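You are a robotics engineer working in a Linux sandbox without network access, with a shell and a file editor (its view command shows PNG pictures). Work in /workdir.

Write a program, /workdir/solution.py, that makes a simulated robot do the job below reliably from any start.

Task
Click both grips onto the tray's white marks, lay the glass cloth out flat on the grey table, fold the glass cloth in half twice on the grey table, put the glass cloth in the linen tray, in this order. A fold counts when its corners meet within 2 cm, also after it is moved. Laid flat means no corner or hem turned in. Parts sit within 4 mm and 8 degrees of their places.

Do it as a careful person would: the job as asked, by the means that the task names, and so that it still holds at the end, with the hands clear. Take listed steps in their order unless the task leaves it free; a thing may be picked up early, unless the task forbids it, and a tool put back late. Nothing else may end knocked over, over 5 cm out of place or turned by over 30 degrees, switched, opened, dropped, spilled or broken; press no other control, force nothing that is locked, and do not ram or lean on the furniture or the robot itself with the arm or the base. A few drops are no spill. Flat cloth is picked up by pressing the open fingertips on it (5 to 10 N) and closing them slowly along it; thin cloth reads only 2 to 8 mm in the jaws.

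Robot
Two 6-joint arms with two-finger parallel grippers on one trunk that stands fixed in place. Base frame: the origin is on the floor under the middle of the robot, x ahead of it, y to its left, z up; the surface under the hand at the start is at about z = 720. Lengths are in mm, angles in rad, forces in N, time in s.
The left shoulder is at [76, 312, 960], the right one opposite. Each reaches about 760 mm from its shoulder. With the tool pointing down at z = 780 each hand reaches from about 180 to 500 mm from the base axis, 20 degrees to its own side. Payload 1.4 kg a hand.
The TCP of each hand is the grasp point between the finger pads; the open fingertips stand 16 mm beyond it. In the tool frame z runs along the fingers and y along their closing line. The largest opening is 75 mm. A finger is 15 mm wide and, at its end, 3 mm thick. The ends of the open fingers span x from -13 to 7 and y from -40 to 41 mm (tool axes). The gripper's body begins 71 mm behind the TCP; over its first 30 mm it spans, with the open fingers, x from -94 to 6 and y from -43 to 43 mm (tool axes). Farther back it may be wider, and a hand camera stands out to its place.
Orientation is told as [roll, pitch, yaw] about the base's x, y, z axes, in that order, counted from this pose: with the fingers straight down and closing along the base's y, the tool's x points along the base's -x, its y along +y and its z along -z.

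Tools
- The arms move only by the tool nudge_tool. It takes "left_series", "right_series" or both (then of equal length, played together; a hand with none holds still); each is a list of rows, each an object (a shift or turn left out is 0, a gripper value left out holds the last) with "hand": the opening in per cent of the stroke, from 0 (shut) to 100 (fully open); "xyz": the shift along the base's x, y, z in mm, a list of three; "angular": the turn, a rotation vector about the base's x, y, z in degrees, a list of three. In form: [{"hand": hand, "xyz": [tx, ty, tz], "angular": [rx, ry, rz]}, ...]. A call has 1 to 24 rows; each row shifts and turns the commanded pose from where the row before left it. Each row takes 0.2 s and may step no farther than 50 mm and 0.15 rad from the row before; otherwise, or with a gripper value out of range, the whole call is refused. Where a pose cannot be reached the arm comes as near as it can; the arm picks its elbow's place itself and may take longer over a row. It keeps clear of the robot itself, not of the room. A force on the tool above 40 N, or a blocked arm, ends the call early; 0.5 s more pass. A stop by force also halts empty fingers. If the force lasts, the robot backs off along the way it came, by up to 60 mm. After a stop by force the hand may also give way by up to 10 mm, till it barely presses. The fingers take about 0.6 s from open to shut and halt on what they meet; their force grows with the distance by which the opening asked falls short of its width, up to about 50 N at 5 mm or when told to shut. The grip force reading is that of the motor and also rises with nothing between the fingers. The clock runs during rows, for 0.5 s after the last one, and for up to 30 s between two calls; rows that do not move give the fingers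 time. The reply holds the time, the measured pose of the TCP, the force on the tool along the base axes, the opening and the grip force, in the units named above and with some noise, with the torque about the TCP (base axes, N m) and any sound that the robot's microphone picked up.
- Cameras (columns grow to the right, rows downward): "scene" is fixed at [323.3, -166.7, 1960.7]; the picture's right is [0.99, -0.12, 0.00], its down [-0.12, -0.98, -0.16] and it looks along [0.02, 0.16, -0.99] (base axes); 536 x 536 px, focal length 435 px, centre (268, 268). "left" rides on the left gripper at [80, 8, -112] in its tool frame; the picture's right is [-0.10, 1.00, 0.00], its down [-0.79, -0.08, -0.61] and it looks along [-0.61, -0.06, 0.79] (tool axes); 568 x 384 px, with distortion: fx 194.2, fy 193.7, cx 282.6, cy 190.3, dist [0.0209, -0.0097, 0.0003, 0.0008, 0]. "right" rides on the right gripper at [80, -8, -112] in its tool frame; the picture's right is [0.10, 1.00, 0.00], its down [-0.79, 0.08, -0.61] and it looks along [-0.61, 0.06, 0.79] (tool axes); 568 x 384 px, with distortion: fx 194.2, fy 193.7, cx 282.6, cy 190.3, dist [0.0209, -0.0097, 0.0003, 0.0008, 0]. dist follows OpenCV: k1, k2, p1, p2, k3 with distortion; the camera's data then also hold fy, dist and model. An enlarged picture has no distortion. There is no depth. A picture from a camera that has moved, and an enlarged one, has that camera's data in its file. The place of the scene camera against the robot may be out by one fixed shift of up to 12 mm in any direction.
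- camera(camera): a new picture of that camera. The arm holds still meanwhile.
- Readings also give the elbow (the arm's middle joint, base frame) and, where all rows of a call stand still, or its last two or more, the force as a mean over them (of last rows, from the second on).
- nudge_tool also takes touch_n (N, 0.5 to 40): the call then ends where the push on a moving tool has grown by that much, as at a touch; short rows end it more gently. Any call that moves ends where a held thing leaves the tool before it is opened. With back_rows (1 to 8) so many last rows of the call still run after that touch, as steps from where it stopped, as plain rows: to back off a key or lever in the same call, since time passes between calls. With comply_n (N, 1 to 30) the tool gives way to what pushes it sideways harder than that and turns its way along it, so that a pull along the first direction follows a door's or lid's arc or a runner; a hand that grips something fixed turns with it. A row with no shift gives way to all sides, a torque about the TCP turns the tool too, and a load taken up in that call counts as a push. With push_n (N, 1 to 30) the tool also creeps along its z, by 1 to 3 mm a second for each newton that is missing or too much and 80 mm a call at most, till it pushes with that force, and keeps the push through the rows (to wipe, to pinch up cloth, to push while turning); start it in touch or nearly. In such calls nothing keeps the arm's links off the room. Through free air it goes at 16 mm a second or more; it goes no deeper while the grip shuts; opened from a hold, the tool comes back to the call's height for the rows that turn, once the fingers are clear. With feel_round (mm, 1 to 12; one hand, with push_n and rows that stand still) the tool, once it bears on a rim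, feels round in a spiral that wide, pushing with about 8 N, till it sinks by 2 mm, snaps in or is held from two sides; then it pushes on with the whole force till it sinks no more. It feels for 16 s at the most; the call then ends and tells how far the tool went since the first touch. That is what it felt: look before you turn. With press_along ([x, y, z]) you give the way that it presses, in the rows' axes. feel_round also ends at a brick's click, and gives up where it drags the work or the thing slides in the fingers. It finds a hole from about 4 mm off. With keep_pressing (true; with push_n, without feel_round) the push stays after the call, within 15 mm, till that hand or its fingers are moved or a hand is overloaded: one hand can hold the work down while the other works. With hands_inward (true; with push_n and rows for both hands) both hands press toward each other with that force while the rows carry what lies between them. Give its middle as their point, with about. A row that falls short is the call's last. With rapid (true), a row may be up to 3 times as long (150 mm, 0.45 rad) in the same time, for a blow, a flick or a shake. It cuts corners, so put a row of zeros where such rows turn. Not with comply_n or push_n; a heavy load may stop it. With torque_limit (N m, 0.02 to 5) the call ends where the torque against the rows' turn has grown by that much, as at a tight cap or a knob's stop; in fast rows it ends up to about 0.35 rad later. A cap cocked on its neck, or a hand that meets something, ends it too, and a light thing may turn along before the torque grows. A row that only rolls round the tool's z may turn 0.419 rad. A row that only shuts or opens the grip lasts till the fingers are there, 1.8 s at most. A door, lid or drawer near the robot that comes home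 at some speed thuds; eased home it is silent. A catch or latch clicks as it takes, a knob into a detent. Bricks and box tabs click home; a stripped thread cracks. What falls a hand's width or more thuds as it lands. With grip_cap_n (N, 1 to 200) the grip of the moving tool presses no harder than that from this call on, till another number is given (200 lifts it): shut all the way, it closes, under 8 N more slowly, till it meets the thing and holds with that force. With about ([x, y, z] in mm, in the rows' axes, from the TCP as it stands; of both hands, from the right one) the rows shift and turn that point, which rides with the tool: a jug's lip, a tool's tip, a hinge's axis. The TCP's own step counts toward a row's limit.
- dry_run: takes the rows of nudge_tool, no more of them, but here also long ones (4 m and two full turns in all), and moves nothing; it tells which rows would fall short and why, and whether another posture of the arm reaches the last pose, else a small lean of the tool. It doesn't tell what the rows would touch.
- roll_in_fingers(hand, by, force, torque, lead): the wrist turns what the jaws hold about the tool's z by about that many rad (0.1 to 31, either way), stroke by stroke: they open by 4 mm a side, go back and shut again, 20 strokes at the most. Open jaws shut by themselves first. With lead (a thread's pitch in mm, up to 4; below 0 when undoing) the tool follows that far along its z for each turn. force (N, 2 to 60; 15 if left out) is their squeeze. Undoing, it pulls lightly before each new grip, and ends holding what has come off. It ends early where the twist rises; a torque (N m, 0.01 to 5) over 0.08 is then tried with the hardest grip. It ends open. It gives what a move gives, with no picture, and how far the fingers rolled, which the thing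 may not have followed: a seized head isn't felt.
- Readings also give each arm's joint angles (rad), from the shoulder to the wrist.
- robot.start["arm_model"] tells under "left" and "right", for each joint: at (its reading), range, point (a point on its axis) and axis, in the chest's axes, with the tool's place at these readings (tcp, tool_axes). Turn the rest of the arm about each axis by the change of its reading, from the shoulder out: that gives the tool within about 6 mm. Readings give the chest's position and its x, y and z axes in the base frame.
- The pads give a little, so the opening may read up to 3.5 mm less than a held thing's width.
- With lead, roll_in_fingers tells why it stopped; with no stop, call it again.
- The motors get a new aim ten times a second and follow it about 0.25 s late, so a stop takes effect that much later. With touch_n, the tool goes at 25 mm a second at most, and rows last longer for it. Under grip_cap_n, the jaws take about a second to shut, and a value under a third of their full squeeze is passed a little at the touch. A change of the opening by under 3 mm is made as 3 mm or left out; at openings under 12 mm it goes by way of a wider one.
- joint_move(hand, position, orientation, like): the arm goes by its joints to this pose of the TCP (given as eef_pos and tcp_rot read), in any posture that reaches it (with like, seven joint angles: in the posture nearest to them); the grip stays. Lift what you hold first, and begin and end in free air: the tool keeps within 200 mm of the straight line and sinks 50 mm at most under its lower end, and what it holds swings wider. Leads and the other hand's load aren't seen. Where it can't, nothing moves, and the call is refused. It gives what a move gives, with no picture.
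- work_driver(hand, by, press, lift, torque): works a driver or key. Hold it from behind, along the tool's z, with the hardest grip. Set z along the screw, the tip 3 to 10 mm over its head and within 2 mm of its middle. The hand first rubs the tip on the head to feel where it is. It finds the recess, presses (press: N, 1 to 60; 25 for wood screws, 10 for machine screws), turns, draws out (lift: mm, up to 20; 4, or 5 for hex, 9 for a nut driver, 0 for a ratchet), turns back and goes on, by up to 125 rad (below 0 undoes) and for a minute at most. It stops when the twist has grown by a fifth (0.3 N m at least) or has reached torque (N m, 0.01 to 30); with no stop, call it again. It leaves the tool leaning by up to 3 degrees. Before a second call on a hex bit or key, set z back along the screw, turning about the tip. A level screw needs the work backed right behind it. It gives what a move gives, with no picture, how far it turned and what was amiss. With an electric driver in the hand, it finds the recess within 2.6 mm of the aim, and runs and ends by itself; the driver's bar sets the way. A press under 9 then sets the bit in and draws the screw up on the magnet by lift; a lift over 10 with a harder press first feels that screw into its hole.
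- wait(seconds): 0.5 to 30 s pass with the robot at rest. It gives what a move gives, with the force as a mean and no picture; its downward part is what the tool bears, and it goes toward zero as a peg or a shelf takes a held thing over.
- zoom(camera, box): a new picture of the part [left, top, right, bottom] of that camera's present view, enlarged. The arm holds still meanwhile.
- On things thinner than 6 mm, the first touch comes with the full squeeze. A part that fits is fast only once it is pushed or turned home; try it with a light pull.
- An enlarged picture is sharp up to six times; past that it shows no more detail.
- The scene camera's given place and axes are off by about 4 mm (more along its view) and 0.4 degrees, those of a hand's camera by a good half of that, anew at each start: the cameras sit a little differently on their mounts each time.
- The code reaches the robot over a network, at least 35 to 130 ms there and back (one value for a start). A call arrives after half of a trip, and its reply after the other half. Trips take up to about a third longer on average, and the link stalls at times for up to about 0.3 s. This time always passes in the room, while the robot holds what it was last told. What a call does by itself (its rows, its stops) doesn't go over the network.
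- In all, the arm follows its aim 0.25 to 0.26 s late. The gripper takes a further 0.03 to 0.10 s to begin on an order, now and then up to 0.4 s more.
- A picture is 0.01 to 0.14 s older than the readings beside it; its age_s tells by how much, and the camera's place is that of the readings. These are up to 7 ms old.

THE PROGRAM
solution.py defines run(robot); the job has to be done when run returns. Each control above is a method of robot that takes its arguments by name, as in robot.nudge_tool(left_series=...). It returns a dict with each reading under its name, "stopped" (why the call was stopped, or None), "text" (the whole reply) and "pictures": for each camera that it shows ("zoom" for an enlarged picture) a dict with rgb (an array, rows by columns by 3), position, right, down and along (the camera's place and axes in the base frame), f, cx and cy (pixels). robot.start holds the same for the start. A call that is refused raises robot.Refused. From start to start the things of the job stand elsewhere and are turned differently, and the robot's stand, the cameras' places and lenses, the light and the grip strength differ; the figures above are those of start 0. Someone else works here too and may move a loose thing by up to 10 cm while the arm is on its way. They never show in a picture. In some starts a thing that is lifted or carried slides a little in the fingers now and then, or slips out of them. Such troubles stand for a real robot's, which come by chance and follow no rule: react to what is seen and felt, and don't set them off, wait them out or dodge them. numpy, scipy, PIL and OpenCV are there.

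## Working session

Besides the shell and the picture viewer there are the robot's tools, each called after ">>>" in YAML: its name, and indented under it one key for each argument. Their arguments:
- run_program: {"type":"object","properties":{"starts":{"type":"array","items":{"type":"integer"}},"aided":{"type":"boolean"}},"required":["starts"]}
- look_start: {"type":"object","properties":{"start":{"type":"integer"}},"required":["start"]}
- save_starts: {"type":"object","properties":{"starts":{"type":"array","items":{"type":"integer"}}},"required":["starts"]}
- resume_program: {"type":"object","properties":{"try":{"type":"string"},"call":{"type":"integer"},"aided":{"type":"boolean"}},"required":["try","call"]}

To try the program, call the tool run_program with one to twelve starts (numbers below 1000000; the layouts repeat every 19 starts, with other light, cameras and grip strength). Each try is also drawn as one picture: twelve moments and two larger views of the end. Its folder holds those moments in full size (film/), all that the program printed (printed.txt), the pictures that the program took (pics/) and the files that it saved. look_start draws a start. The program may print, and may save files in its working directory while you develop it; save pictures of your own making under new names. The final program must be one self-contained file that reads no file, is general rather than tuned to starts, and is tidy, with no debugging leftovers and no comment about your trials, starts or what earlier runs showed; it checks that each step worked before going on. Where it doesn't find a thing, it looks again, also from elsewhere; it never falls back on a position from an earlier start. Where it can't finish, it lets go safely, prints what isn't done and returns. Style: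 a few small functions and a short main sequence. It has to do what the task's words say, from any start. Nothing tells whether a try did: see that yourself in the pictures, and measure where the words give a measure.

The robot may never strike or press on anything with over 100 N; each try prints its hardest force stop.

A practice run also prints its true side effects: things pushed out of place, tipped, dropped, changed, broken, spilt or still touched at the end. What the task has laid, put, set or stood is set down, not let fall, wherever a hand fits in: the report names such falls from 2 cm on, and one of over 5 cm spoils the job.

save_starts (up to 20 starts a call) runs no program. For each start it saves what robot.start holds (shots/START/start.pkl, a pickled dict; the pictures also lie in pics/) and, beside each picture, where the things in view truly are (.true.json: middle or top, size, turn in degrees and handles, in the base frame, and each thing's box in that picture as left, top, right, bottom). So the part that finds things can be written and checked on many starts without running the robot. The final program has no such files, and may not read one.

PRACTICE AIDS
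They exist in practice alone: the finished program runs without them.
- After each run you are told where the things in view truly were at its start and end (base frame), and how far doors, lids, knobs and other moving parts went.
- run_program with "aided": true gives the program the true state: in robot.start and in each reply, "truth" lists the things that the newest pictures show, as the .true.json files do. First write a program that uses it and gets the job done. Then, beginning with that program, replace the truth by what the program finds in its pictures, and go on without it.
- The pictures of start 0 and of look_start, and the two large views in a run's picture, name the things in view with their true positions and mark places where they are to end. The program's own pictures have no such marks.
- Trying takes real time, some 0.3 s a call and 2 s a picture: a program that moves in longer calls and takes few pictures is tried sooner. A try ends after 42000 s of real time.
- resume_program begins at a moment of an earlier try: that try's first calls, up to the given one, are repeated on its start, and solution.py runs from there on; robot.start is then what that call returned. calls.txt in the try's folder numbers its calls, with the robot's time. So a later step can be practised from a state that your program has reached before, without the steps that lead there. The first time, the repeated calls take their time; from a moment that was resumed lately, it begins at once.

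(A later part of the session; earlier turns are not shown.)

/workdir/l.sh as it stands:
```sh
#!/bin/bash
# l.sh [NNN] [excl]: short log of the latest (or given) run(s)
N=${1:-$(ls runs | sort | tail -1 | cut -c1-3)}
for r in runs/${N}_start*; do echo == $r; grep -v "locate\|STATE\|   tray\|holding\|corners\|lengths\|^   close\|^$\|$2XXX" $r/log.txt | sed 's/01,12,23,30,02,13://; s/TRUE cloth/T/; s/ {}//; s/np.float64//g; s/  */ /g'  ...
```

```bash
cd /workdir && cat src/2_vision.py src/4_see.py src/6_main.py
```

```text
# ---------------------------------------------------------------- pictures

class View:
    """A picture, freed of distortion and colour cast, with its camera."""

    def __init__(self, picture):
        self.centre = np.array(picture["position"], float)
        self.axes = np.array([picture["right"], picture["down"], picture["along"]], float).T
        self.focal = np.array([picture["f"], picture.get("fy", picture["f"])])
        self.middle = np.array([picture["cx"], picture["cy"]]) - 0.5
        rgb = picture["rgb"]
        if "dist" in picture:
            lens = np.array([[self.focal[0], 0, self.middle[0]], [0, self.focal[1], self.middle[1]], [0, 0, 1]])
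            rgb = cv2.undistort(rgb, lens, np.array(picture["dist"], float))
        image = cv2.GaussianBlur(rgb.astype(np.float32), (0, 0), 0.7)
        some = image.reshape(-1, 3)[::5]
        grey = some[(np.ptp(some, axis=1) < 0.22 * some.max(1)) & (some.max(1) > 70)]
        cast = np.median(grey / grey.mean(1, keepdims=True), axis=0) if len(grey) > 200 else np.ones(3)
        self.image = (image / cast).astype(np.float32)
        self.scored = {None: self.image}

    def moved(self, pivot, change):
        """The same picture with its camera shifted, and turned about a pivot."""
        view, spin = copy.copy(self), turn(change[3:])
        view.centre, view.axes = pivot + change[:3] + spin @ (self.centre - pivot), spin @ self.axes
        return view

    def pixels(self, points):
        local = (np.asarray(points, float) - self.centre) @ self.axes
        return local[..., :2] / np.maximum(local[..., 2:], 1.0) * self.focal + self.middle

    def sample(self, points, score=None):
        """The picture's colours, or a score of them, at a two-dimensional array of points."""
        where = self.pixels(points).astype(np.float32)
        if score not in self.scored:
            self.scored[score] = score(self.image)
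        return cv2.remap(self.scored[score], where[..., 0], where[..., 1], cv2.INTER_LINEAR)


def grid(centre, half, degrees=0.0, step=1.0):
    """Level points round a centre, out to half[0] along a bearing and half[1] across it."""
    along, across = (np.arange(-reach, reach + step / 2, step) for reach in np.broadcast_to(half, 2))
    return centre + along[:, None, None] * heading(degrees) + across[None, :, None] * heading(degrees + 90)


def greenness(image):
    return (image[..., 1] - image[..., 0]) / (image[..., 1] + image[..., 0] + 20) - 0.09


def lightness(image):
    return image.mean(-1)


def saturation(image):
    return (image[..., 1] - image[..., 2]) / (image[..., 1] + image[..., 2] + 20)


def yellow_hue(image):
    red, green, blue = np.moveaxis(image, -1, 0)
    return np.minimum(saturation(image) - 0.07, (0.4 * (green - blue) - np.abs(red - 1.08 * green)) / (green + 20))


def tray_colour(image):
    colours = image[yellow_hue(image) > 0]
    if len(colours) < 500:
        raise Trouble("the tray is not in sight")
    return np.median(colours[colours[:, 1] > 0.75 * np.percentile(colours[:, 1], 95)], axis=0)


def yellowness(image):
    _, green, blue = tray_colour(image)
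    return np.minimum(2 * yellow_hue(image), 0.4 * ((image[..., 1] - image[..., 2]) / (green - blue) - 0.4))


def darkness(image):
    return np.minimum(0.58 - image[..., 1] / tray_colour(image)[1], 0.32 - saturation(image))


def biggest(mask):
    labels, count = ndimage.label(mask)
    return labels == 1 + np.argmax(np.bincount(labels.ravel())[1:]) if count else mask


def borders(score):
    """Where a score changes sign: places as (column, row), and unit normals that point uphill."""
    inside = score > 0
    rows, cols = np.nonzero(inside & ~ndimage.binary_erosion(inside, border_value=1))
    slopes = np.gradient(cv2.GaussianBlur(np.tanh(12 * score), (0, 0), 1.5))
    normals = np.c_[slopes[1][rows, cols], slopes[0][rows, cols]]
    normals /= norm(normals, axis=1, keepdims=True) + 1e-9
    return np.c_[cols, rows] - 0.45 * normals, normals


def clear_of_fingers(view, pose, width, places):
    """Which places of a hand's picture are neither at its margin nor at the gripper."""
    tip = view.pixels(pose.pos + TIP * pose.rot[:, 2])
    across, below = (places - tip).T
    inside = (places > 5).all(1) & (places < np.array(view.image.shape[1::-1]) - 6).all(1)
    return inside & ((below < -8) | (np.abs(across) > 0.72 * width + 20 + 1.05 * below))


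def drawn(view, points, tangents):
    """An anticlockwise outline as a view shows it: places and inward normals."""
    places = view.pixels(points)
    along = view.pixels(points + tangents) - places
    return places, np.c_[along[:, 1], -along[:, 0]] / (norm(along, axis=1, keepdims=True) + 1e-9)


def align(places, normals, draw, prior, blur=1.0):
    """Fit draw(change) -> (places, normals) to seen borders: the change, its covariance, the number that fit."""
    root = np.linalg.cholesky(prior)
    guess = np.zeros(len(root))
    for gate in (40, 28, 20, 14, 10, 7, 5, 4, 3, 2.5, 2, 2):
        model, front = draw(root @ guess)
        weight = 2.0 * gate + 4
        far, near = cKDTree(np.c_[model, weight * front]).query(np.c_[places, weight * normals])
        miss = ((places - model[near]) * front[near]).sum(1)
        trust = (far < 1.5 * gate + 4) / (1 + (2.5 * miss / gate) ** 2) ** 2 / (blur * (1.0 + gate)) ** 2
        slopes = np.array([((draw(root @ guess + 0.01 * way)[0] - model)[near] * front[near]).sum(1) * 100 for way in root.T])
        certainty = (slopes * trust) @ slopes.T + np.eye(len(root))
        guess += np.linalg.solve(certainty, (slopes * trust) @ miss - guess)
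    return root @ guess, root @ np.linalg.solve(certainty, root.T), int(((np.abs(miss) < 1.5) & (far < 7)).sum())



# ---------------------------------------------------------------- seeing the cloth

CLOTH_LEVEL = TABLE + 2
LONG, SHORT = 492.0, 338.0
STRIPE, PERIOD = 14.0, 84.5  # white stripes run along the long side, the first one on its very edge

Corner = namedtuple("Corner", "score place inward hand hemmed")
Corner.__doc__ = "A corner that lies open. Looking inward along its short edge, it is on the side of that hand."


def side_of(hand):
    return 1 if hand == "left" else -1


def box_means(image, step):
    """A function that gives, for each cell, the mean over a box at given distances (mm) from it."""
    pad = int(100 / step)
    sums = cv2.integral(np.pad(image.astype(np.float32), pad, mode="edge"))

    def mean(rows, cols):
        (top, bottom), (left, right) = (sorted(round(mm / step) + pad for mm in span) for span in (rows, cols))
        part = lambda row, col: sums[row:row + image.shape[0], col:col + image.shape[1]]
        return (part(bottom, right) - part(top, right) - part(bottom, left) + part(top, left)) / ((bottom - top) * (right - left))

    return mean


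def find_corners(view, centre, half, bearings, step=2.0, by_stripe=0.5):
    """Corners of the cloth: a square green patch with bare table beyond it, told apart by the nearest stripe."""
    found = []
    for inward in bearings:
        points = grid(at(centre, CLOTH_LEVEL), half, inward, step)
        green, light = box_means(view.sample(points, greenness) > 0, step), box_means(view.sample(points, lightness) + 1, step)
        for hand in HANDS:
            way = -side_of(hand) * np.array([1, 1])
            square = (green((0, 12), way * (0, 44)) + green((0, 16), way * (0, 10)) - 1 - green((-10, 0), way * (0, 44))
                      - 2 * green((-26, -10), way * (-10, 44)) - green((-10, 16), way * (-10, 0)))
            bare = np.maximum(light((-26, -18), way * (2, 42)), light((-12, -2), way * (-12, -4)))
            hem = light((-10, -4), way * (2, 42)) / bare - 1
            stripe = green((20, 58), way * (2, 30)) - green((72, 82), way * (2, 30))
            for hemmed, score in ((True, square - 5 * np.maximum(0.09 - hem, 0)), (False, square - by_stripe * (1 - stripe) - 5 * np.maximum(hem - 0.05, 0))):
                for cell in np.argwhere((score > 0.6) & (score == ndimage.maximum_filter(score, 9))):
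                    place = points[tuple(cell)] - step / 2 * (heading(inward) + heading(inward + 90)) - hemmed * STRIPE * heading(inward)
                    found.append(Corner(score[tuple(cell)], place, wrap(inward), hand, hemmed))
    best = []
    for corner in sorted(found, key=lambda corner: -corner.score):
        if all(norm(corner.place - other.place) > 30 for other in best):
            best.append(corner)
    return best


class Cloth:
    """The cloth as the scene camera shows it."""

    def __init__(self, rig, centre=(480, -20), half=(330, 540)):
        points = grid(at(centre, CLOTH_LEVEL), half, step=3)
        green = rig.look(centre, max(half)).sample(points, greenness) > 0
        green = biggest(ndimage.binary_dilation(ndimage.binary_opening(green), iterations=4)) & green
        if green.sum() < 500:
            raise Trouble("the cloth is not in sight")
        low, high = points[green].min(0), points[green].max(0)
        self.middle, self.half = (low + high) / 2, (high - low)[:2] / 2 + 45
        self.view = rig.look(self.middle, self.half.max())
        self.points = grid(self.middle, self.half)
        self.green = self.view.sample(self.points, greenness)
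        self.mask = self.silhouette()
        save("cloth", (self.view.sample(self.points) * np.where(self.mask & ~ndimage.binary_erosion(self.mask), 0, 1)[..., None])[::-1, ::-1]); true_corners(rig)  # DEV

    def silhouette(self):
        """Green, and what is next to it and lighter than the table."""
        green = biggest(ndimage.binary_dilation(self.green > 0, iterations=10)) & (self.green > 0)
        gap, colours = ndimage.distance_transform_edt(~green), self.view.sample(self.points)
        light = lightness(colours)
        table = (gap > 22) & (np.ptp(colours, axis=2) < 0.15 * light) & (light > 0.6 * np.median(light[gap > 22]))
        ground = ndimage.gaussian_filter(light * table, 20) / (ndimage.gaussian_filter(table * 1.0, 20) + 1e-6)
        mask = ndimage.binary_closing(green | (gap < 18) & (light > 1.07 * ground), iterations=3)
        return biggest(ndimage.binary_opening(ndimage.binary_fill_holes(mask), iterations=2))

    def outline(self, view):
        """The borders of the green, for a cloth that lies level."""
        places, normals = borders(self.green)
        points = self.points[0, 0] + np.c_[places[:, ::-1], np.zeros(len(places))]
        return points, np.c_[normals[:, 0], -normals[:, 1], np.zeros(len(places))]

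    def corners(self):
        found = find_corners(self.view, self.middle, norm(self.half), range(0, 360, 6))
        print("   corners", [(round(float(k.score), 2), k.place[:2].astype(int).tolist(), int(k.inward), k.hand, k.hemmed) for k in found])  # DEV
        return found

    def flat_corners(self):
        """The near and the far corner on each hand's side, if the cloth lies flat and square to the robot."""
        corners = self.corners()
        near, far = corner_pair(corners, 0), corner_pair(corners, 180)
        if near and far:
            ring = np.array([near["left"].place, near["right"].place, far["left"].place, far["right"].place])
            sides, diagonals = norm(ring - np.roll(ring, -1, 0), axis=1), norm(ring[:2] - ring[2:], axis=1)
            area = (self.green > 0).sum() / (LONG * (SHORT - 4 * STRIPE))
            print("   flat?", sides, diagonals, round(area, 3))  # DEV
            if np.abs(sides - [LONG, SHORT] * 2).max() < 22 and np.ptp(diagonals) < 35 and area > 0.93:
                return {"left": ring[[0, 3]], "right": ring[[1, 2]]}

    def middle_line(self, near, far):
        """The ends of the line that halves the stripes, judged where these lie smoothest."""
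        points = grid((near + far) / 2, (SHORT / 2, LONG / 2 + 25), bearing(far - near))
        green = ndimage.binary_opening(self.view.sample(points, greenness) > 0, iterations=2)
        first, last = green.argmax(1), green.shape[1] - 1 - green[:, ::-1].argmax(1)
        rows = np.nonzero(green.sum(1) > 0.9 * LONG)[0]
        lengths = (last - first)[rows]
        fit = np.polyfit(rows, (first + last)[rows] / 2, 1, w=1 / (1 + ((np.percentile(lengths, 80) - lengths) / 4) ** 2))
        print("   lengths", lengths[::25], "middles", ((first + last)[rows] / 2 - np.polyval(fit, rows))[::25], np.polyval(fit, [0, SHORT]) - (green.shape[1] - 1) / 2)  # DEV
        across = heading(bearing(far - near) + 90)
        return [end + (np.polyval(fit, row) - (green.shape[1] - 1) / 2) * across for end, row in ((near, 0), (far, SHORT))]

    def box(self):
        """The middle, the sides (long one first) and the bearing of the smallest rectangle round the green."""
        centre, size, angle = cv2.minAreaRect(self.points[ndimage.binary_opening(self.green > 0, iterations=2)][:, :2].astype(np.float32))
        return at(centre, CLOTH_LEVEL), sorted(size)[::-1], wrap(angle + 90 * (size[0] < size[1]), 180)


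def corner_pair(corners, degrees):
    """The corners of a long edge for both hands, where the cloth lies beyond that edge toward a bearing."""
    turned = [corner for corner in corners if abs(wrap(corner.inward - degrees)) < 50]
    for first in turned:
        for second in turned:
            apart = (first.place - second.place) @ heading(degrees + 90) * side_of(first.hand)
            if first.score > 0.8 and first.hand != second.hand and first.hemmed == second.hemmed and apart > 150:
                return {first.hand: first, second.hand: second}


# ---------------------------------------------------------------- the job

def fold_and_stow(rig):
    """Look at the cloth and take the step that its shape calls for, till it lies folded in the tray."""
    sight_tray(rig, find_tray(rig))
    folds = 0
    for _ in range(9):
        try:
            tray, cloth = find_tray(rig), Cloth(rig)
            dump(rig)  # DEV
            centre, size, line = cloth.box()
            print("   box", centre, np.array(size), round(line, 1), "folds", folds)  # DEV
            if folds == 2 and np.abs(np.array(size) - (250, 152)).max() < 25:
                if tray.level_under(centre) == FLOOR:
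                    return
                if abs(line) > 20:
                    swivel(rig, cloth, np.array([430.0, min(tray.right_edge() - 110, -15)]))
                else:
                    stow(rig, cloth, tray)
            elif folds and np.abs(np.array(size) - (318, 250)).max() < 25:
                folds = 2
                second_fold(rig, cloth)
            elif flat := cloth.flat_corners():
                folds = 1
                first_fold(rig, cloth, flat, tray.right_edge())
            else:
                if folds: raise SystemError  # DEV
                folds = 0
                spread_further(rig, cloth, min(-100, tray.right_edge() - 283))
        except Trouble as trouble:
            print(f"Looking again: {trouble}.")
            let_go(rig, HANDS)
        except SystemError: break  # DEV
    raise Trouble("the cloth is not folded in the tray")


def run(robot):
    rig = Rig(robot)
    try:
        park(rig)
        fit_grips(rig)
        fold_and_stow(rig)
    except Trouble as trouble:
        builtins.print("FAILED", trouble)  # DEV
        let_go(rig, HANDS)
```

```bash
cd /workdir && cat src/5_cloth.py dev/q6.py
```

```text
# ---------------------------------------------------------------- taking hold of the cloth

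TOUCH = TABLE + TIP  # the TCP's height when the fingertips stand on the table
PINCH = 34.0  # the opening with which a corner's pinch begins
INSET = (23.0, 11.0)  # from a corner to its pinch: along the long edge, and inward
NEAR_EDGE = 315.0  # where the spread cloth is to begin, clear of the trunk


def sight_tray(rig, tray):
    """Learn both arms' errors from the tray, in postures like those for the cloth."""
    for hand in HANDS:
        for across, z, degrees, lean in ((-190, 880, 40, 25), (-170, 830, 15, 30)):
            place = tray.point(-110, across, z)
            rig.travel({hand: holding(rig, hand, np.r_[max(place[0], 335), place[1:]], facing(degrees, lean))})
            rig.locate(hand, tray.outline, yellowness)
        park(rig, [hand])


def leaning(rig, hand, place, degrees, leans=(20, 27, 34, 41, 47, 10, 0, -10)):
    """The tool at a place with the first lean that reaches it."""
    for lean in leans:
        pose = Pose(place, facing(degrees, lean))
        if rig.reaches(hand, pose) and rig.reaches(hand, pose, 12 * UP) and rig.reaches(hand, raised(pose, 90)):
            return pose
    raise Trouble("a place on the cloth is out of reach")


def tilted(rot, way, degrees):
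    """A tool's orientation with the wrist tipped along a level way."""
    return turn(np.radians(degrees) * np.cross(UP, way)) @ rot


def holding(rig, hand, place, rot, way=heading(180)):
    """The pose at a place, tilted along a way or leant as little as the reach needs."""
    for tilt, lean in sorted(product(range(-42, 46, 7), range(-25, 46, 5)), key=lambda change: 2 * change[0] ** 2 + change[1] ** 2):
        pose = Pose(place, tilted(rot, way, tilt) @ turn([0.0, -np.radians(lean), 0.0]))
        if rig.reaches(hand, pose):
            if tilt or lean: print("      holding", hand, place, tilt, lean)  # DEV
            return pose
    raise Trouble("a place for the cloth is out of reach")


def through(*stages):
    return {h: [stage[h] for stage in stages] for h in stages[0]}


def gather(rig, goals, force):
    """Shut the pressing fingers slowly."""
    for _ in range(6):
        with suppress(Trouble):  # a call may end as the cloth shifts under the fingers
            rig.press(goals, force)
            return rig.jaws(list(goals), *np.arange(max(rig.width(h) for h in goals) - 7, 11.5, -7), 0)
    raise Trouble("the fingers would not shut")


def pinch(rig, goals, layers=1, force=10):
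    """Press the open fingertips on the cloth, gather it between them and lift it a little."""
    rig.settle({h: raised(goal, 9) for h, goal in goals.items()}, within=1.1)
    rig.move({h: raised(goal, 1) for h, goal in goals.items()}, step=8)
    before = {h: rig.pose(h) for h in goals}  # DEV
    gather(rig, goals, force)
    for h in goals: print("   pinch", h, "off", before[h].pos - goals[h].pos, rig.pose(h).pos - goals[h].pos, "tilt", np.degrees([before[h].rot[2, 1], rig.pose(h).rot[2, 1]]), "F", rig.now[h + "_contact_force"][2], "w", rig.width(h))  # DEV
    rig.move({h: [goal, raised(goal, 25)] for h, goal in goals.items()}, step=15)
    print("   widths", [rig.width(h) for h in goals])  # DEV
    if min(rig.width(h) for h in goals) < 1.9 * layers - 1.1:
        raise Trouble("a pinch did not take")


def approach(rig, cloth, goals, opening):
    """Come over a cloth that lies level, and match the hands' pictures to it."""
    rig.jaws(list(goals), opening)
    rig.travel({h: holding(rig, h, goal.pos + 120 * UP, goal.rot) for h, goal in goals.items()})
    for hand in goals:
        rig.locate(hand, cloth.outline, greenness)
    rig.move({h: raised(goal, 50) for h, goal in goals.items()})
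    for hand in goals:
        rig.locate(hand, cloth.outline, greenness)


def corner_pose(rig, hand, corner):
    place = corner.place - side_of(corner.hand) * INSET[0] * heading(corner.inward + 90) + INSET[1] * heading(corner.inward)
    return leaning(rig, hand, at(place, TOUCH), corner.inward)


def pinch_corners(rig, corners):
    """Pinch a corner with each of the given hands, after a close look at it."""
    rig.jaws(list(corners), PINCH)
    above = {h: corner_pose(rig, h, corner) for h, corner in corners.items()}
    rig.travel({h: raised(pose, 90) for h, pose in above.items()})
    rig.move({h: raised(pose, 60) for h, pose in above.items()})
    goals = {}
    for hand, corner in corners.items():
        view = rig.glance(hand)
        seen = find_corners(view, corner.place, 90, corner.inward + np.arange(-12, 13, 3), step=1.0)
        print("   close", hand, [(round(float(k.score), 2), (k.place - corner.place)[:2].round(1).tolist(), int(k.inward), k.hand, k.hemmed) for k in seen]); save("close", view.image)  # DEV
        seen = [other for other in seen if other[3:] == corner[3:] and norm(other.place - corner.place) < 30]
        if not seen:
            raise Trouble("the corner is no longer there")
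        goals[hand] = corner_pose(rig, hand, seen[0])
    pinch(rig, goals)


def release(rig, goals, outward, pleat=21.0, sweep=0.0):
    """Open the fingers just over the table while they move outward, so that the pinched pleat falls flat."""
    rig.move({h: raised(goal, 5) for h, goal in goals.items()}, step=10)
    rows = {h: [{"hand": 100 * 2 * pleat * share / STROKE, "xyz": (pleat / 3 * outward[h]).tolist()} for share in (1 / 3, 2 / 3, 1)] + [{}] for h in goals}
    rig.aim.update({h: Pose(rig.aim[h].pos + pleat * outward[h], rig.aim[h].rot) for h in goals})
    rig.play(rows)
    rig.move({h: [holding(rig, h, goal.pos + (pleat + sweep) * outward[h] + height * UP, goal.rot) for height in (6, 55)] for h, goal in goals.items()}, step=15)
    park(rig, list(goals))


# ---------------------------------------------------------------- spreading

def draw_out(rig, hand, corner, target):
    """Draw a corner low over the table to another place."""
    pinch_corners(rig, {hand: corner})
    end = leaning(rig, hand, at(target, TOUCH), 0)
    rig.move({hand: raised(end, 12)}, step=20)
    release(rig, {hand: end}, {hand: side_of(corner.hand) * heading(90)})


def tighten(rig, stage, span, most):
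    """Draw the hands apart till the cloth holds them back; gives the span that keeps it just taut."""
    for span in np.arange(span + 12, most, 12):
        rig.move(stage(span), step=10)
        reached = (rig.pose("left").pos - rig.pose("right").pos)[1]
        if span - reached > 14:
            break
    print("   span", span, round(reached, 1))  # DEV
    return reached + 5


def hang_and_lay(rig, corners, middle):
    """Lift the cloth by two corners till it hangs free, and draw it down over the table."""
    pinch_corners(rig, corners)

    def both(x, z, lean, span):
        return {h: Pose(np.array([x, middle + side_of(h) * span / 2, z]), facing(0, lean)) for h in HANDS}

    high, end, span = TOUCH + SHORT, NEAR_EDGE + INSET[1], LONG - 2 * INSET[0] - PINCH - 30
    far = next(x for x in range(int(end + SHORT + 60), 400, -10) if all(rig.reaches(h, pose) for h, pose in both(x + 8, high, 82, span).items()))
    rig.move(through(both(430, TOUCH + 170, 45, span - 20), both(540, high, 68, span), both(far, high, 82, span)), step=25)
    span = tighten(rig, lambda span: both(far, high, 82, span), span, LONG - 20)
    rig.move(through(both(end + 40, TOUCH + 25, 28, span), both(end, TOUCH + 8, 15, span)), step=20)
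    release(rig, both(end, TOUCH, 15, span), {h: side_of(h) * heading(90) for h in HANDS})


def spread_further(rig, cloth, middle):
    """Take one step toward a flat cloth."""
    corners = corner_pair(cloth.corners(), 0)
    if not corners:
        raise Trouble("no two corners lie open")
    left = corners["left"]
    if norm(left.place - corners["right"].place) < 300:
        target = left.place + 130 * heading(left.inward + 135)
        draw_out(rig, "right", left, (max(target[0], 350), target[1]))
    else:
        hang_and_lay(rig, corners, middle)


# ---------------------------------------------------------------- folding

def line_pose(rig, hand, end, inward, degrees):
    """The pinch at one end of a line, as near to that end as the arm gets."""
    for inset in (14, 22, 30, 38):
        with suppress(Trouble):
            return leaning(rig, hand, at(end + inset * inward, TOUCH), degrees)
    raise Trouble("the cloth's middle is out of reach")


def first_fold(rig, cloth, flat, tray_edge):
    """Lift the line across the stripes till both halves hang together, and draw them down to the left.

    The hands stand one behind the other, so the near one pinches first and leans aside."""
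    near, far = cloth.middle_line(*(flat["left"] + flat["right"]) / 2)
    line, way, opening = bearing(far - near), heading(90), 60.0
    left, right = line_pose(rig, "left", near, heading(line), line), line_pose(rig, "right", far, -heading(line), line)
    rig.travel({"right": Pose(np.array([540.0, far[1] - 215, 870.0]), facing(0, 25))})
    approach(rig, cloth, {"left": left}, opening)
    pinch(rig, {"left": left})
    rig.move({"left": holding(rig, "left", left.pos + 12 * UP, tilted(facing(line, 14), way, 35), way)}, step=15)
    approach(rig, cloth, {"right": right}, opening)
    pinch(rig, {"right": right})
    rots, span = {"left": facing(0, 14), "right": turn(np.radians(-line) * UP) @ right.rot}, norm(left.pos - right.pos) + 4

    def both(centre, height):
        share = min(height / 245, 1.0)
        tilts = {"left": 15 + 37 * share, "right": -26 * share}
        return {h: holding(rig, h, at(centre - side_of(h) * span / 2 * heading(0), TOUCH + height), tilted(rots[h], way, tilts[h]), way) for h in HANDS}

    end = np.array([455.0, np.clip(tray_edge - 60, 0, 60), 0.0])
    rig.move(through(both((left.pos + right.pos) / 2, 140), both(end - 200 * way, 260), both(end - 320 * way, 245)), step=20)
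    peek(rig)  # DEV
    rig.move(through(*(both(end - back * way, height) for back, height in ((270, 202), (210, 190), (130, 115), (22, 22), (0, 9)))), step=15)
    peek(rig)  # DEV
    release(rig, both(end, 3), dict.fromkeys(HANDS, way), 28)


def sweep_pose(rig, hand, place, inward, roll, leans):
    """The tool astride an edge, with its outer finger lower so that it runs along the table under all layers."""
    goal = leaning(rig, hand, at(place, TOUCH + 1), inward - 90 * side_of(hand), leans)
    return Pose(goal.pos, tilted(goal.rot, -heading(inward), roll))


def far_corner(rig, hand, near, guess):
    """The strip's far corner on a hand's side, as that hand's camera shows it."""
    view = rig.glance(hand)
    seen = [corner for corner in find_corners(view, guess, 130, near.inward + 180 + np.arange(-18, 19, 3), step=1.0) if corner.hand != hand]
    print("   far", hand, [(round(float(k.score), 2), k.place[:2].round(1).tolist(), int(k.inward), k.hand, k.hemmed) for k in seen]); save("peek", view.image)  # DEV
    if not seen:
        raise Trouble("the strip's far corner is not in sight")
    return seen[0].place + (seen[0].hemmed - (not near.hemmed)) * STRIPE * heading(seen[0].inward)


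def second_fold(rig, cloth):
    """Sweep up both layers at the strip's near corners, lay them on the far ones and pat their hem down."""
    near = corner_pair(cloth.corners(), 0)
    if not near:
        raise Trouble("the strip's corners are not in sight")
    inset = {"left": -25.0, "right": 20.0}

    def along_edge(ends):
        line = bearing(ends["left"] - ends["right"]) - 90
        return line, {h: at(ends[h], TOUCH) + inset[h] * heading(line + 90) for h in HANDS}

    def both(forward, height, taut=0.0):
        return {h: holding(rig, h, places[h] + forward * heading(line) + taut * side_of(h) * heading(line + 90) + height * UP, facing(line - 90 * side_of(h), 20)) for h in HANDS}

    line, places = along_edge({h: corner.place for h, corner in near.items()})
    goals = {h: sweep_pose(rig, h, places[h] + 19 * heading(line), line, 3, (20, 27, 10)) for h in HANDS}
    approach(rig, cloth, goals, 52)
    pinch(rig, goals, layers=2)
    rig.move(through(both(9, 60, 2), both(4, 195, 2), both(4, 125, 2), both(44, 115, 2)), step=15)
    line, places = along_edge({h: far_corner(rig, h, near[h], at(places[h] + 180 * heading(line), CLOTH_LEVEL)) for h in HANDS})
    rig.move(through(both(-94, 85), both(-66, 45)), step=15)
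    rig.settle(both(-54, 14), within=2, tries=2)
    peek(rig, "right")  # DEV
    rig.jaws(HANDS, 14, 30, 30)
    rig.move(through(both(0, 12), both(0, 35)), step=10)
    peek(rig, "right")  # DEV
    rig.jaws(HANDS, 0)
    rig.move(through(both(-18, 35), both(-16, 20), both(-9, 8)), step=10)
    rig.press(both(-7, 3), 5)
    rig.move(through(both(-7, 8), both(-7, 60)), step=10)
    park(rig)


# ---------------------------------------------------------------- putting it away

def swivel(rig, cloth, target):
    """Turn the folded cloth under the right hand's open fingertips, till its loose corners are toward the robot."""
    centre, _, line = cloth.box()
    line = wrap(line - 45, 180) + 45
    path = [leaning(rig, "right", at(centre, TOUCH + 4) + share * at(target - centre[:2], 0), (1 - share) * line, (0, 10, 20)) for share in np.linspace(0, 1, 5)]
    approach(rig, cloth, {"right": path[0]}, 72)
    rig.settle({"right": raised(path[0], 11)}, within=1.5)
    rig.press({"right": path[0]}, 5)
    rig.move({"right": path[1:]}, step=12, load=5 * UP)
    rig.unload(["right"])
    rig.move({"right": raised(rig.pose("right"), 40)}, step=15)
    park(rig, ["right"])


def stow(rig, cloth, tray):
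    """Sweep up all four layers at their loose end, let them hang, and draw them down into the tray."""
    centre, size, line = cloth.box()
    way = heading(line)
    goal = sweep_pose(rig, "left", centre - (size[0] / 2 - 29) * way + 12 * heading(line - 90), line, 4.5, (0, 10, 20))
    rig.travel({"right": Pose(np.array([340.0, -335.0, 1020.0]), facing(0, 28))})
    approach(rig, cloth, {"left": goal}, STROKE)
    pinch(rig, {"left": goal}, layers=4, force=13)
    peek(rig)  # DEV

    def carried(place, degrees, tilt):
        return holding(rig, "left", place, tilted(turn(np.radians(degrees - line) * UP) @ goal.rot, -heading(degrees), tilt))

    def over(along, height, tilt):
        return carried(tray.point(along, -8, FLOOR + TIP + height), tray.yaw, tilt)

    rig.move({"left": [carried(goal.pos + 35 * way + 100 * UP, line, 5), carried(goal.pos + 130 * way + 265 * UP, line, 15), over(60, 270, 15), over(125, 255, 15)]}, step=20)
    peek(rig)  # DEV
    rig.move({"left": [over(120, 200, 15), over(82, 170, 10), over(-48, 30, 0), over(-78, 10, -4)]}, step=15)
    peek(rig)  # DEV
    release(rig, {"left": over(-78, 3, -4)}, {"left": -heading(tray.yaw)}, 28)
OPEN = 48.0
def zoomed(rig, hands, tag=""):
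    for h in hands:
        save("peek", rig.robot.zoom(camera=h, box=[170, 70, 400, 225])["pictures"]["zoom"]["rgb"])
    rig.glance("left"); c = np.array(true_things(rig, "glass cloth")[0]["own_corners"])
    print("  ", tag, [rig.pose(h).pos.round().astype(int).tolist() for h in hands], c.astype(int).tolist(), "0-1", (c[0] - c[1]).astype(int), "3-2", (c[3] - c[2]).astype(int))

def bear_down(rig, goals, force):
    """Press the open fingertips down till they have found the table's height and slope; gives the poses in which they rest."""
    for _ in range(4):
        with suppress(Trouble):
            rig.press(goals, force)
        misses = [rig.rests_at(h, goal) for h, goal in goals.items()]
        print("      felt", [(round(m[0], 1), round(np.degrees(m[1]), 2)) for m in misses], [rig.now[h + "_contact_force"][2] for h in goals])
        goals = {h: Pose(at(rig.pose(h).pos, goal.pos[2]), goal.rot) for h, goal in goals.items()}
        if all(abs(slope) < 0.008 and abs(height) < 2 for height, slope in misses):
            break
    return goals


def stripe_border(view, place, line):
    """How far ahead of a place the green gives way to the middle stripe."""
    green = (view.sample(grid(at(place, CLOTH_LEVEL - 1), (20, 6), line, 0.25), greenness) > 0).mean(1) > 0.5
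    ends = np.nonzero(green[:-1] & ~green[1:])[0] / 4 - 20
    return ends[0] if len(ends) else np.nan

def middle_fold(rig, cloth, middle, bias=0.0):
    flat = cloth.flat_corners()
    ends = {h: flat[h].mean(0) for h in HANDS}
    line = bearing(ends["left"] - ends["right"]) - 90
    goals = {h: leaning(rig, h, at(ends[h] - 14 * side_of(h) * heading(line + 90), TOUCH), line - 90 * side_of(h), (10, 0, 20)) for h in HANDS}
    approach(rig, cloth, goals, OPEN)
    rig.settle({h: raised(goal, 9) for h, goal in goals.items()}, within=1.1)
    offs = {h: stripe_border(rig.glance(h), goal.pos, line) for h, goal in goals.items()}
    print("   border", offs)
    goals = {h: Pose(goal.pos + (offs[h] + bias) * heading(line), goal.rot) for h, goal in goals.items()}
    rig.settle({h: raised(goal, 7) for h, goal in goals.items()}, within=1.0)
    rig.move({h: raised(goal, 1) for h, goal in goals.items()}, step=8)
    goals = bear_down(rig, goals, 12)
    print("   border pressed", {h: stripe_border(rig.glance(h), rig.pose(h).pos, line) for h in HANDS}); zoomed(rig, goals, "pressed")
    gather(rig, goals, 10)
    for h in goals: print("   pinch", h, "off", rig.pose(h).pos - goals[h].pos, "tilt", np.degrees([rig.pose(h).rot[2, 1]]), "w", rig.width(h))  # DEV
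    rig.move({h: [goal, raised(goal, 25)] for h, goal in goals.items()}, step=15)
    zoomed(rig, goals, f"pinched {[rig.width(h) for h in HANDS]}")
    span = norm(goals["left"].pos - goals["right"].pos) + 4
    def both(x, height):
        return {h: holding(rig, h, np.array([x, middle + side_of(h) * span / 2, TOUCH + height]), facing(-90 * side_of(h), 10)) for h in HANDS}
    end = 510
    rig.move(through(both(460, 185), both(end - 230, 175)), step=20); zoomed(rig, goals, "hang")
    rig.move(through(both(end - 195, 135), both(end - 145, 122)), step=15); zoomed(rig, [], "wipe")
    rig.move(through(both(end - 90, 75), both(end - 16, 20), both(end, 9)), step=15); zoomed(rig, [], "laid")
    release(rig, both(end, 3), dict.fromkeys(HANDS, heading(0)), 24)
```

```bash
cd /workdir && cat dev/q5.py; ./l.sh 076
```

```text
PINCH = 50.0
INSET = (40.0, 12.0)
SPAN = LONG - 2 * INSET[0] - PINCH
def zoomed(rig, hands, tag=""):
    for h in hands:
        save("peek", rig.robot.zoom(camera=h, box=[170, 70, 400, 225])["pictures"]["zoom"]["rgb"])
    rig.glance("left"); c = np.array(true_things(rig, "glass cloth")[0]["own_corners"])
    print("  ", tag, [rig.pose(h).pos.round().astype(int).tolist() for h in hands], c.astype(int).tolist(), "0-1", (c[0] - c[1]).astype(int), "3-2", (c[3] - c[2]).astype(int))

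def bear_down(rig, goals, force):
    """Press the open fingertips down till they have found the table's height and slope; gives the poses in which they rest."""
    for _ in range(4):
        with suppress(Trouble):
            rig.press(goals, force)
        misses = [rig.rests_at(h, goal) for h, goal in goals.items()]
        print("      felt", [(round(m[0], 1), round(np.degrees(m[1]), 2)) for m in misses], [rig.now[h + "_contact_force"][2] for h in goals])
        goals = {h: Pose(at(rig.pose(h).pos, goal.pos[2]), goal.rot) for h, goal in goals.items()}
        if all(abs(slope) < 0.008 and abs(height) < 2 for height, slope in misses):
            break
    return goals


def pinch(rig, hand, goal, force=10):
    rig.settle({hand: raised(goal, 9)}, within=1.1)
    rig.move({hand: raised(goal, 1)}, step=8)
    goal = bear_down(rig, {hand: goal}, force + 2)[hand]
    gather(rig, {hand: goal}, force)
    print("   pinch", hand, "off", rig.pose(hand).pos - goal.pos, "tilt", np.degrees([rig.pose(hand).rot[2, 1]]), "F", rig.now[hand + "_contact_force"][2], "w", rig.width(hand))  # DEV
    with suppress(Trouble):
        rig.move({hand: [goal, raised(goal, 18)]}, step=15)
    zoomed(rig, [hand], f"pinched {rig.width(hand)}")  # DEV
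    return goal

def take_corner(rig, hand, corner):
    """Pinch up the hem next to a corner, after a close look at it."""
    rig.jaws([hand], PINCH)
    rig.travel({hand: raised(corner_pose(rig, hand, corner), 90)})
    for _ in range(3):
        rig.move({hand: raised(corner_pose(rig, hand, corner), 55)})
        view = rig.glance(hand)
        seen = find_corners(view, corner.place, 90, corner.inward + np.arange(-15, 16, 3), step=1.0, by_stripe=0)
        print("   near", hand, [(round(float(k.score), 2), (k.place - corner.place)[:2].round(1).tolist(), int(k.inward), k.hand, k.hemmed) for k in seen]); save("close", view.image)  # DEV
        seen = [other for other in seen if other[3:] == corner[3:] and norm(other.place - corner.place) < 50]
        if not seen:
            raise Trouble("the corner is no longer there")
        corner = seen[0]
        goal = pinch(rig, hand, corner_pose(rig, hand, corner))
        if 1.3 < rig.width(hand) < 3.2:
            return goal
        set_down(rig, {hand: goal})
        smooth_out(rig, {hand: goal}, {hand: side_of(corner.hand) * heading(corner.inward + 90)})
    raise Trouble("a corner would not be pinched")

def take_corners(rig, corners):
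    first = take_corner(rig, "right", corners["right"])
    rig.move({"right": Pose(first.pos + 45 * heading(corners["right"].inward + 90) + 15 * UP, first.rot)}, step=15)
    take_corner(rig, "left", corners["left"])

def set_down(rig, goals, force=4):
    rig.settle({h: raised(goal, 8) for h, goal in goals.items()}, within=2, tries=2)
    rig.move({h: raised(goal, 1) for h, goal in goals.items()}, step=8)
    rig.press(goals, force)

def smooth_out(rig, goals, outward, force=4):
    openings = np.array([14, 23, 32, 41, PINCH])
    rig.move({h: [Pose(goal.pos + w / 2 * outward[h], goal.rot) for w in openings] for h, goal in goals.items()}, load=force * UP, openings=openings)
    zoomed(rig, goals, "opened")
    rig.move({h: [raised(rig.pose(h), height) for height in (0, 45)] for h in goals}, step=12)

def hem_gap(view, place, line):
    """How far the lower layer's green edge shows from under the white hem."""
    green = (view.sample(grid(at(place, CLOTH_LEVEL + 1), (45, 8), line, 0.5), greenness) > 0).mean(1) > 0.5
    starts = np.nonzero(green[1:] & ~green[:-1])[0] / 2
    print("      starts", starts - 45)
    return starts[1] - STRIPE - starts[0] if len(starts) > 1 else -4.0

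def free_edge(rig, middle):
    """The ends of the edge that has been laid down nearest to the robot, as judged by its middle part."""
    points = grid(np.array([470.0, middle, CLOTH_LEVEL]), (170, 110), step=2)
    view = rig.look(points[85, 55], 260); save("peek", view.image)
    green = view.sample(points, greenness) > 0
    edge = points[green.argmax(0), np.arange(green.shape[1])][green.any(0)]
    line = np.polyfit(edge[:, 1], edge[:, 0], 1)
    return {h: np.array([np.polyval(line, y), y, CLOTH_LEVEL]) for h in HANDS for y in [middle + side_of(h) * LONG / 2]}

def lay_fold(rig, cloth, middle):
    held = corner_pair(cloth.corners(), 0)
    take_corners(rig, held)
    def both(x, height, pitch, splay, span):
        return {h: holding(rig, h, np.array([x, middle + side_of(h) * span / 2, TOUCH + height]), tilted(facing(splay * side_of(h)), heading(180), pitch)) for h in HANDS}
    span = SPAN - 20
    rig.move(through(both(380, 170, 15, 20, span), both(390, 325, 22, 50, span), both(305, 325, 18, 50, span)), step=22)
    span = tighten(rig, lambda span: both(305, 325, 18, 50, span), span, LONG - 20)
    zoomed(rig, [], "hang"); save("peek", rig.look((450, middle), 400).image)
    rig.move(through(both(315, 305, 18, 50, span), both(500, 240, 22, 50, span)), step=25); zoomed(rig, [], "touch")
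    rig.move(through(both(590, 165, 28, 40, span), both(640, 105, 32, 30, span)), step=18); zoomed(rig, [], "away")
    free = free_edge(rig, middle); print("   edge", free)
    def look(guesses, half):
        free = {}
        for h in HANDS:
            view = rig.glance(h); save("peek", view.image)
            seen = [k for k in find_corners(view, guesses[h], half, np.arange(-18, 19, 3), step=1.0, by_stripe=0) if k.hand == h and k.hemmed != held[h].hemmed]
            print("   free", h, [(round(float(k.score), 2), k.place[:2].round(1).tolist(), int(k.inward), k.hand, k.hemmed) for k in seen])
            free[h] = seen[0].place
        return free
    def over(forward, height, splay=0, lean=15):
        line = bearing(free["left"] - free["right"]) - 90
        centre = (free["left"] + free["right"]) / 2
        forward = forward if isinstance(forward, dict) else dict.fromkeys(HANDS, forward)
        return {h: holding(rig, h, at(centre + forward[h] * heading(line) + side_of(h) * span / 2 * heading(line + 90), TOUCH + height), facing(line + splay * side_of(h), lean)) for h in HANDS}
    rig.move(through(over(110, 95, 30), over(55, 65, 30, 5)), step=15)
    free = look(free, 60)
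    zoomed(rig, [], "look")
    line = bearing(free["left"] - free["right"]) - 90
    forward = dict.fromkeys(HANDS, INSET[1] + 2)
    for tries in range(3):
        rig.move(over({h: forward[h] + 6 for h in HANDS}, 35), step=15)
        goals = over(forward, 1)
        set_down(rig, goals); zoomed(rig, goals, "down")
        gaps = {h: hem_gap(rig.glance(h), rig.pose(h).pos - 22 * side_of(h) * heading(line + 90), line) for h in HANDS}
        print("   gaps", gaps)
        if all(-1 <= gap < 8 for gap in gaps.values()) or tries == 2:
            break
        rig.move({h: raised(goal, 30) for h, goal in goals.items()}, step=15)
        forward = {h: forward[h] - gaps[h] + 3 for h in HANDS}
    free = {h: np.array([NEAR_EDGE, middle + side_of(h) * LONG / 2, 0]) for h in HANDS}
    goals = over(INSET[1], 1)
    rig.move(goals, step=10, load=4 * UP); zoomed(rig, goals, "slid")
    smooth_out(rig, goals, {h: side_of(h) * heading(90) for h in HANDS})
    park(rig)
== runs/076_start12
 T [[317, 104, 721], [642, 94, 722], [645, -395, 721], [328, -380, 721]] 0.99 734.0 [325.2 489. 317.4 484.1 597.1 568.6]
 flat? [480.9 331.5 489.1 327.3] [598.2 574. ] 0.976
 border {'left': (2.5), 'right': (0.5)}
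 felt [((-2.3), (0.62)), ((-3.2), (-0.66))] [15.7, 17.0]
 felt [((-0.6), (0.33)), ((-0.7), (-0.06))] [13.6, 15.2]
 border pressed {'left': (-0.25), 'right': (1.75)}
 pressed [[484, 102, 737], [479, -352, 737]] [[317, 104, 721], [642, 94, 722], [645, -395, 721], [328, -380, 721]] 0-1 [-325 10 -1] 3-2 [-317 15 0]
 pinch left off [ 1. -0.3 0.7] tilt [0.] w 3.4
 pinch right off [ 3.8 -1. 0.5] tilt [-0.4] w 2.5
 pinched [2.2, 2.5] [[483, 103, 755], [478, -352, 758]] [[333, 106, 721], [628, 96, 721], [619, -399, 721], [335, -388, 728]] 0-1 [-295 10 0] 3-2 [-284 11 7]
 hang [[281, 76, 908], [281, -381, 911]] [[281, 73, 737], [304, 67, 742], [293, -423, 747], [280, -419, 753]] 0-1 [-23 6 -5] 3-2 [-13 4 6]
 wipe [] [[302, 67, 723], [333, 64, 721], [328, -417, 721], [295, -411, 721]] 0-1 [-31 3 2] 3-2 [-33 6 0]
 laid [] [[367, 74, 721], [377, 72, 721], [357, -424, 721], [359, -416, 732]] 0-1 [-10 2 0] 3-2 [ 2 8 11]
 note: 243.7 ["left hand out of reach, approached as far as the arm can: row 1 (row 1: the arm can't take that pose from this posture; short by 18.0 mm and 0.0 rad)"]
 T [[366, 74, 721], [377, 72, 721], [357, -424, 721], [358, -416, 732]] 0.51 735.0 [ 11.2 496.4 13.6 490.2 498.1 488.5]
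 box (array([ 444.7, -158.7, 722. ]), [500.13653564453125, 155.60679626464844], 88.1566390991211)
```

```bash
cd /workdir && tail -20 solution.py | cut -c1-250; ls runs | tail -5; cat src/3_tray.py | head -80
```

```text
        return {h: holding(rig, h, np.array([x, middle + side_of(h) * span / 2, TOUCH + height]), facing(-90 * side_of(h), 10)) for h in HANDS}
    end = 510
    rig.move(through(both(460, 185), both(end - 230, 175)), step=20); zoomed(rig, goals, "hang")
    rig.move(through(both(end - 195, 135), both(end - 145, 122)), step=15); zoomed(rig, [], "wipe")
    rig.move(through(both(end - 90, 75), both(end - 16, 20), both(end, 9)), step=15); zoomed(rig, [], "laid")
    release(rig, both(end, 3), dict.fromkeys(HANDS, heading(0)), 24)

STATES = {216.8: [-0.01234, 0.00674, 0.00356, 0.03862, -0.04459, 0.08783, -0.01282, -0.01549, 0.0193, 0.07059, -0.00677, 0.02921, 8.37743, -3.22775, -0.73635], 290.6: [0.00083, -0.01229, 0.01075, -0.00621, -0.02949, 0.01043, -0.01154, 0.01008, -0.015
TESTS = lambda rig: middle_fold(rig, Cloth(rig), min(-60, find_tray(rig).right_edge() - 300))

def run(robot):
    rig = Rig(robot)
    restore(rig, STATES[min(STATES, key=lambda t: abs(t - rig.now["t"]))])
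    try:
        TESTS(rig)
    except (Trouble, IndexError, TypeError, StopIteration) as t:
        import traceback; print(traceback.format_exc()[-600:])
        builtins.print("FAILED", repr(t))
        let_go(rig, HANDS)
    print("   box", Cloth(rig).box()); dump(rig)
072_start3
073_start9
074_start12
075_start12
076_start12


# ---------------------------------------------------------------- the tray and its grips

FLOOR, RIM, WALL = TABLE + 5, TABLE + 40, 4.0
GRIP_LENGTH, GRIP_WIDTH, GRIP_HEIGHT = 80.0, 14.0, 22.0
SLOT = 12.0  # how far a grip goes down over the rim
GRASP = 20.0  # from a held grip's foot up to the TCP
CARRY = RIM + GRASP + 9
NEAR, FAR = -1, 1


class Tray(namedtuple("Tray", "centre yaw bare")):
    """The tray's place, and the sides whose white marks are in view."""

    HALF = np.array([165.0, 125.0])

    def point(self, along, across, z):
        return at(self.centre, z) + along * heading(self.yaw) + across * heading(self.yaw + 90)

    def local(self, places):
        return (places - at(self.centre, 0)) @ np.c_[heading(self.yaw), heading(self.yaw + 90)]

    def mark(self, side):
        return self.point(side * (self.HALF[0] - WALL / 2), 0, RIM)

    def right_edge(self):
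        return min(self.point(end * self.HALF[0], -self.HALF[1], 0)[1] for end in (NEAR, FAR))

    def level_under(self, place):
        """The height at which a grip's foot stands there."""
        beyond = (np.abs(self.local(place)) - self.HALF).max()
        return FLOOR if beyond < -8 else TABLE if beyond > 6 else RIM - SLOT + 2

    def outline(self, view):
        """The yellow silhouette: the rim where a wall is seen from within, else the wall's shaded foot, and the marks' ends."""
        radius, points, tangents = 20.0, [], []
        for quarter, signs in enumerate(((1, 1), (-1, 1), (-1, -1), (1, -1))):
            hub, start = self.point(*(self.HALF - radius) * signs, 0), self.yaw + 90 * quarter
            steps = [(angle, 0.0) for angle in range(0, 90, 6)] + [(90, run) for run in np.arange(0, 2 * (self.HALF[quarter % 2] - radius), 2.0)]
            points += [hub + radius * heading(start + angle) + run * heading(start + 180) for angle, run in steps]
            tangents += [heading(start + angle + 90) for angle, _ in steps]
        points, tangents = np.array(points), np.array(tangents)
        points[:, 2] = np.where(np.cross(tangents, view.centre - points)[:, 2] > 0, RIM - 1, TABLE + 9)
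        yellow = np.abs(self.local(points)[:, 1]) > GRIP_LENGTH / 2 + 6
        pieces = [(points[yellow], tangents[yellow])]
        for side in self.bare:
            for end in (-1, 1):
                over = np.array([self.point(side * (self.HALF[0] - min(run, WALL)), end * GRIP_LENGTH / 2, RIM - max(run - WALL, 0)) for run in range(14)])
                pieces.append((over[:-1], -side * end * np.diff(over, axis=0)))
        return [np.vstack(part) for part in zip(*pieces)]


def find_tray(rig, bare=()):
    points = grid(at((450, 250), RIM), 400, step=4)
    yellow = biggest(ndimage.binary_opening(rig.look(points[100, 100], 400).sample(points, yellowness) > 0, iterations=2))
    if yellow.sum() * 16 < 2 * Tray.HALF.prod():
        raise Trouble("the tray is not in sight")
    centre, size, angle = cv2.minAreaRect(points[yellow][:, :2].astype(np.float32))
    rough = np.r_[centre, wrap(angle + 90 * (size[0] < size[1]), 180)]
    view = rig.look(centre, 210)

    def tray(change):
        return Tray(rough[:2] + change[:2], rough[2] + change[2], tuple(bare))

    change = align(*borders(yellowness(view.image)), lambda c: drawn(view, *tray(c).outline(view)), np.diag([15.0, 15.0, 5.0]) ** 2)[0]
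    print("   tray", tray(change).centre, round(tray(change).yaw, 2), [(t["centre"], t["yaw"] + 90) for t in true_things(rig, "linen tray") if "centre" in t])  # DEV
    return tray(change)


def find_grips(view, centre, half):
    """The middles and bearings of dark bars of a grip's size."""
    points = grid(centre, half, step=0.5)
    dark = view.sample(points, darkness)
    labels, count = ndimage.label(ndimage.binary_opening(dark > 0, iterations=7))
    found = []
    for label in range(1, count + 1):
        blob = points[labels == label]
        spreads, axes = np.linalg.eigh(np.cov(blob[:, :2].T))
        width, length = np.sqrt(12 * np.abs(spreads))
```

>>> resume_program:
  try: "064_start3"
  call: 188
  aided: true

```text
start 3: the program ran to its end; ended at 267 s after 53 calls; force stops 0; side effects: none; picture: runs/077_start3/film.png
truly, at the start (base frame, mm): linen tray middle [454.0, 299.0, 740.0], turned -93.0 degrees; tray grip middle [405.0, 321.0, 736.0], turned -93.0 degrees; tray grip middle [503.0, 276.0, 736.0], turned -93.0 degrees; glass cloth middle [489.0, -218.0, 738.0], its own corners [[434.0, -104.0, 721.0], [576.0, -128.0, 721.0], [482.0, -250.0, 743.0], [325.0, -310.0, 722.0]], 30% lying open; grey table top [597.0, -11.0, 720.0], turned -90.0 degrees; linen tray top [454.0, 299.0, 725.0], turned -3.0 degrees
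truly, at the end (base frame, mm): linen tray middle [441.0, 304.0, 740.0], turned -93.0 degrees; tray grip middle [278.0, 311.0, 759.0], turned -93.0 degrees; tray grip middle [604.0, 296.0, 759.0], turned -93.0 degrees; glass cloth middle [440.0, -136.0, 722.0], its own corners [[359.0, 110.0, 723.0], [364.0, 107.0, 721.0], [378.0, -387.0, 721.0], [378.0, -381.0, 729.0]], 50% lying open; grey table top [597.0, -11.0, 720.0], turned -90.0 degrees; linen tray top [441.0, 304.0, 725.0], turned -3.0 degrees
```

>>> resume_program:
  try: "064_start9"
  call: 215
  aided: true

```text
start 9: the program ran to its end; ended at 343 s after 52 calls; force stops 0; side effects: none; picture: runs/078_start9/film.png
truly, at the start (base frame, mm): linen tray middle [505.0, 218.0, 740.0], turned -92.0 degrees; tray grip middle [456.0, 240.0, 736.0], turned -92.0 degrees; tray grip middle [555.0, 196.0, 736.0], turned -92.0 degrees; glass cloth middle [539.0, -318.0, 738.0], its own corners [[484.0, -204.0, 721.0], [626.0, -228.0, 721.0], [532.0, -350.0, 743.0], [375.0, -410.0, 722.0]], 30% lying open; grey table top [647.0, -111.0, 720.0], turned -90.0 degrees; linen tray top [505.0, 218.0, 725.0], turned -2.0 degrees
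truly, at the end (base frame, mm): linen tray middle [504.0, 224.0, 740.0], turned -91.0 degrees; tray grip middle [341.0, 228.0, 759.0], turned -92.0 degrees; tray grip middle [667.0, 220.0, 759.0], turned -92.0 degrees; glass cloth middle [454.0, -208.0, 723.0], its own corners [[371.0, 33.0, 723.0], [383.0, 39.0, 721.0], [388.0, -457.0, 721.0], [382.0, -454.0, 727.0]], 50% lying open; grey table top [647.0, -111.0, 720.0], turned -90.0 degrees; linen tray top [504.0, 224.0, 725.0], turned -1.0 degrees
FAILED Trouble('a place is out of reach')
```

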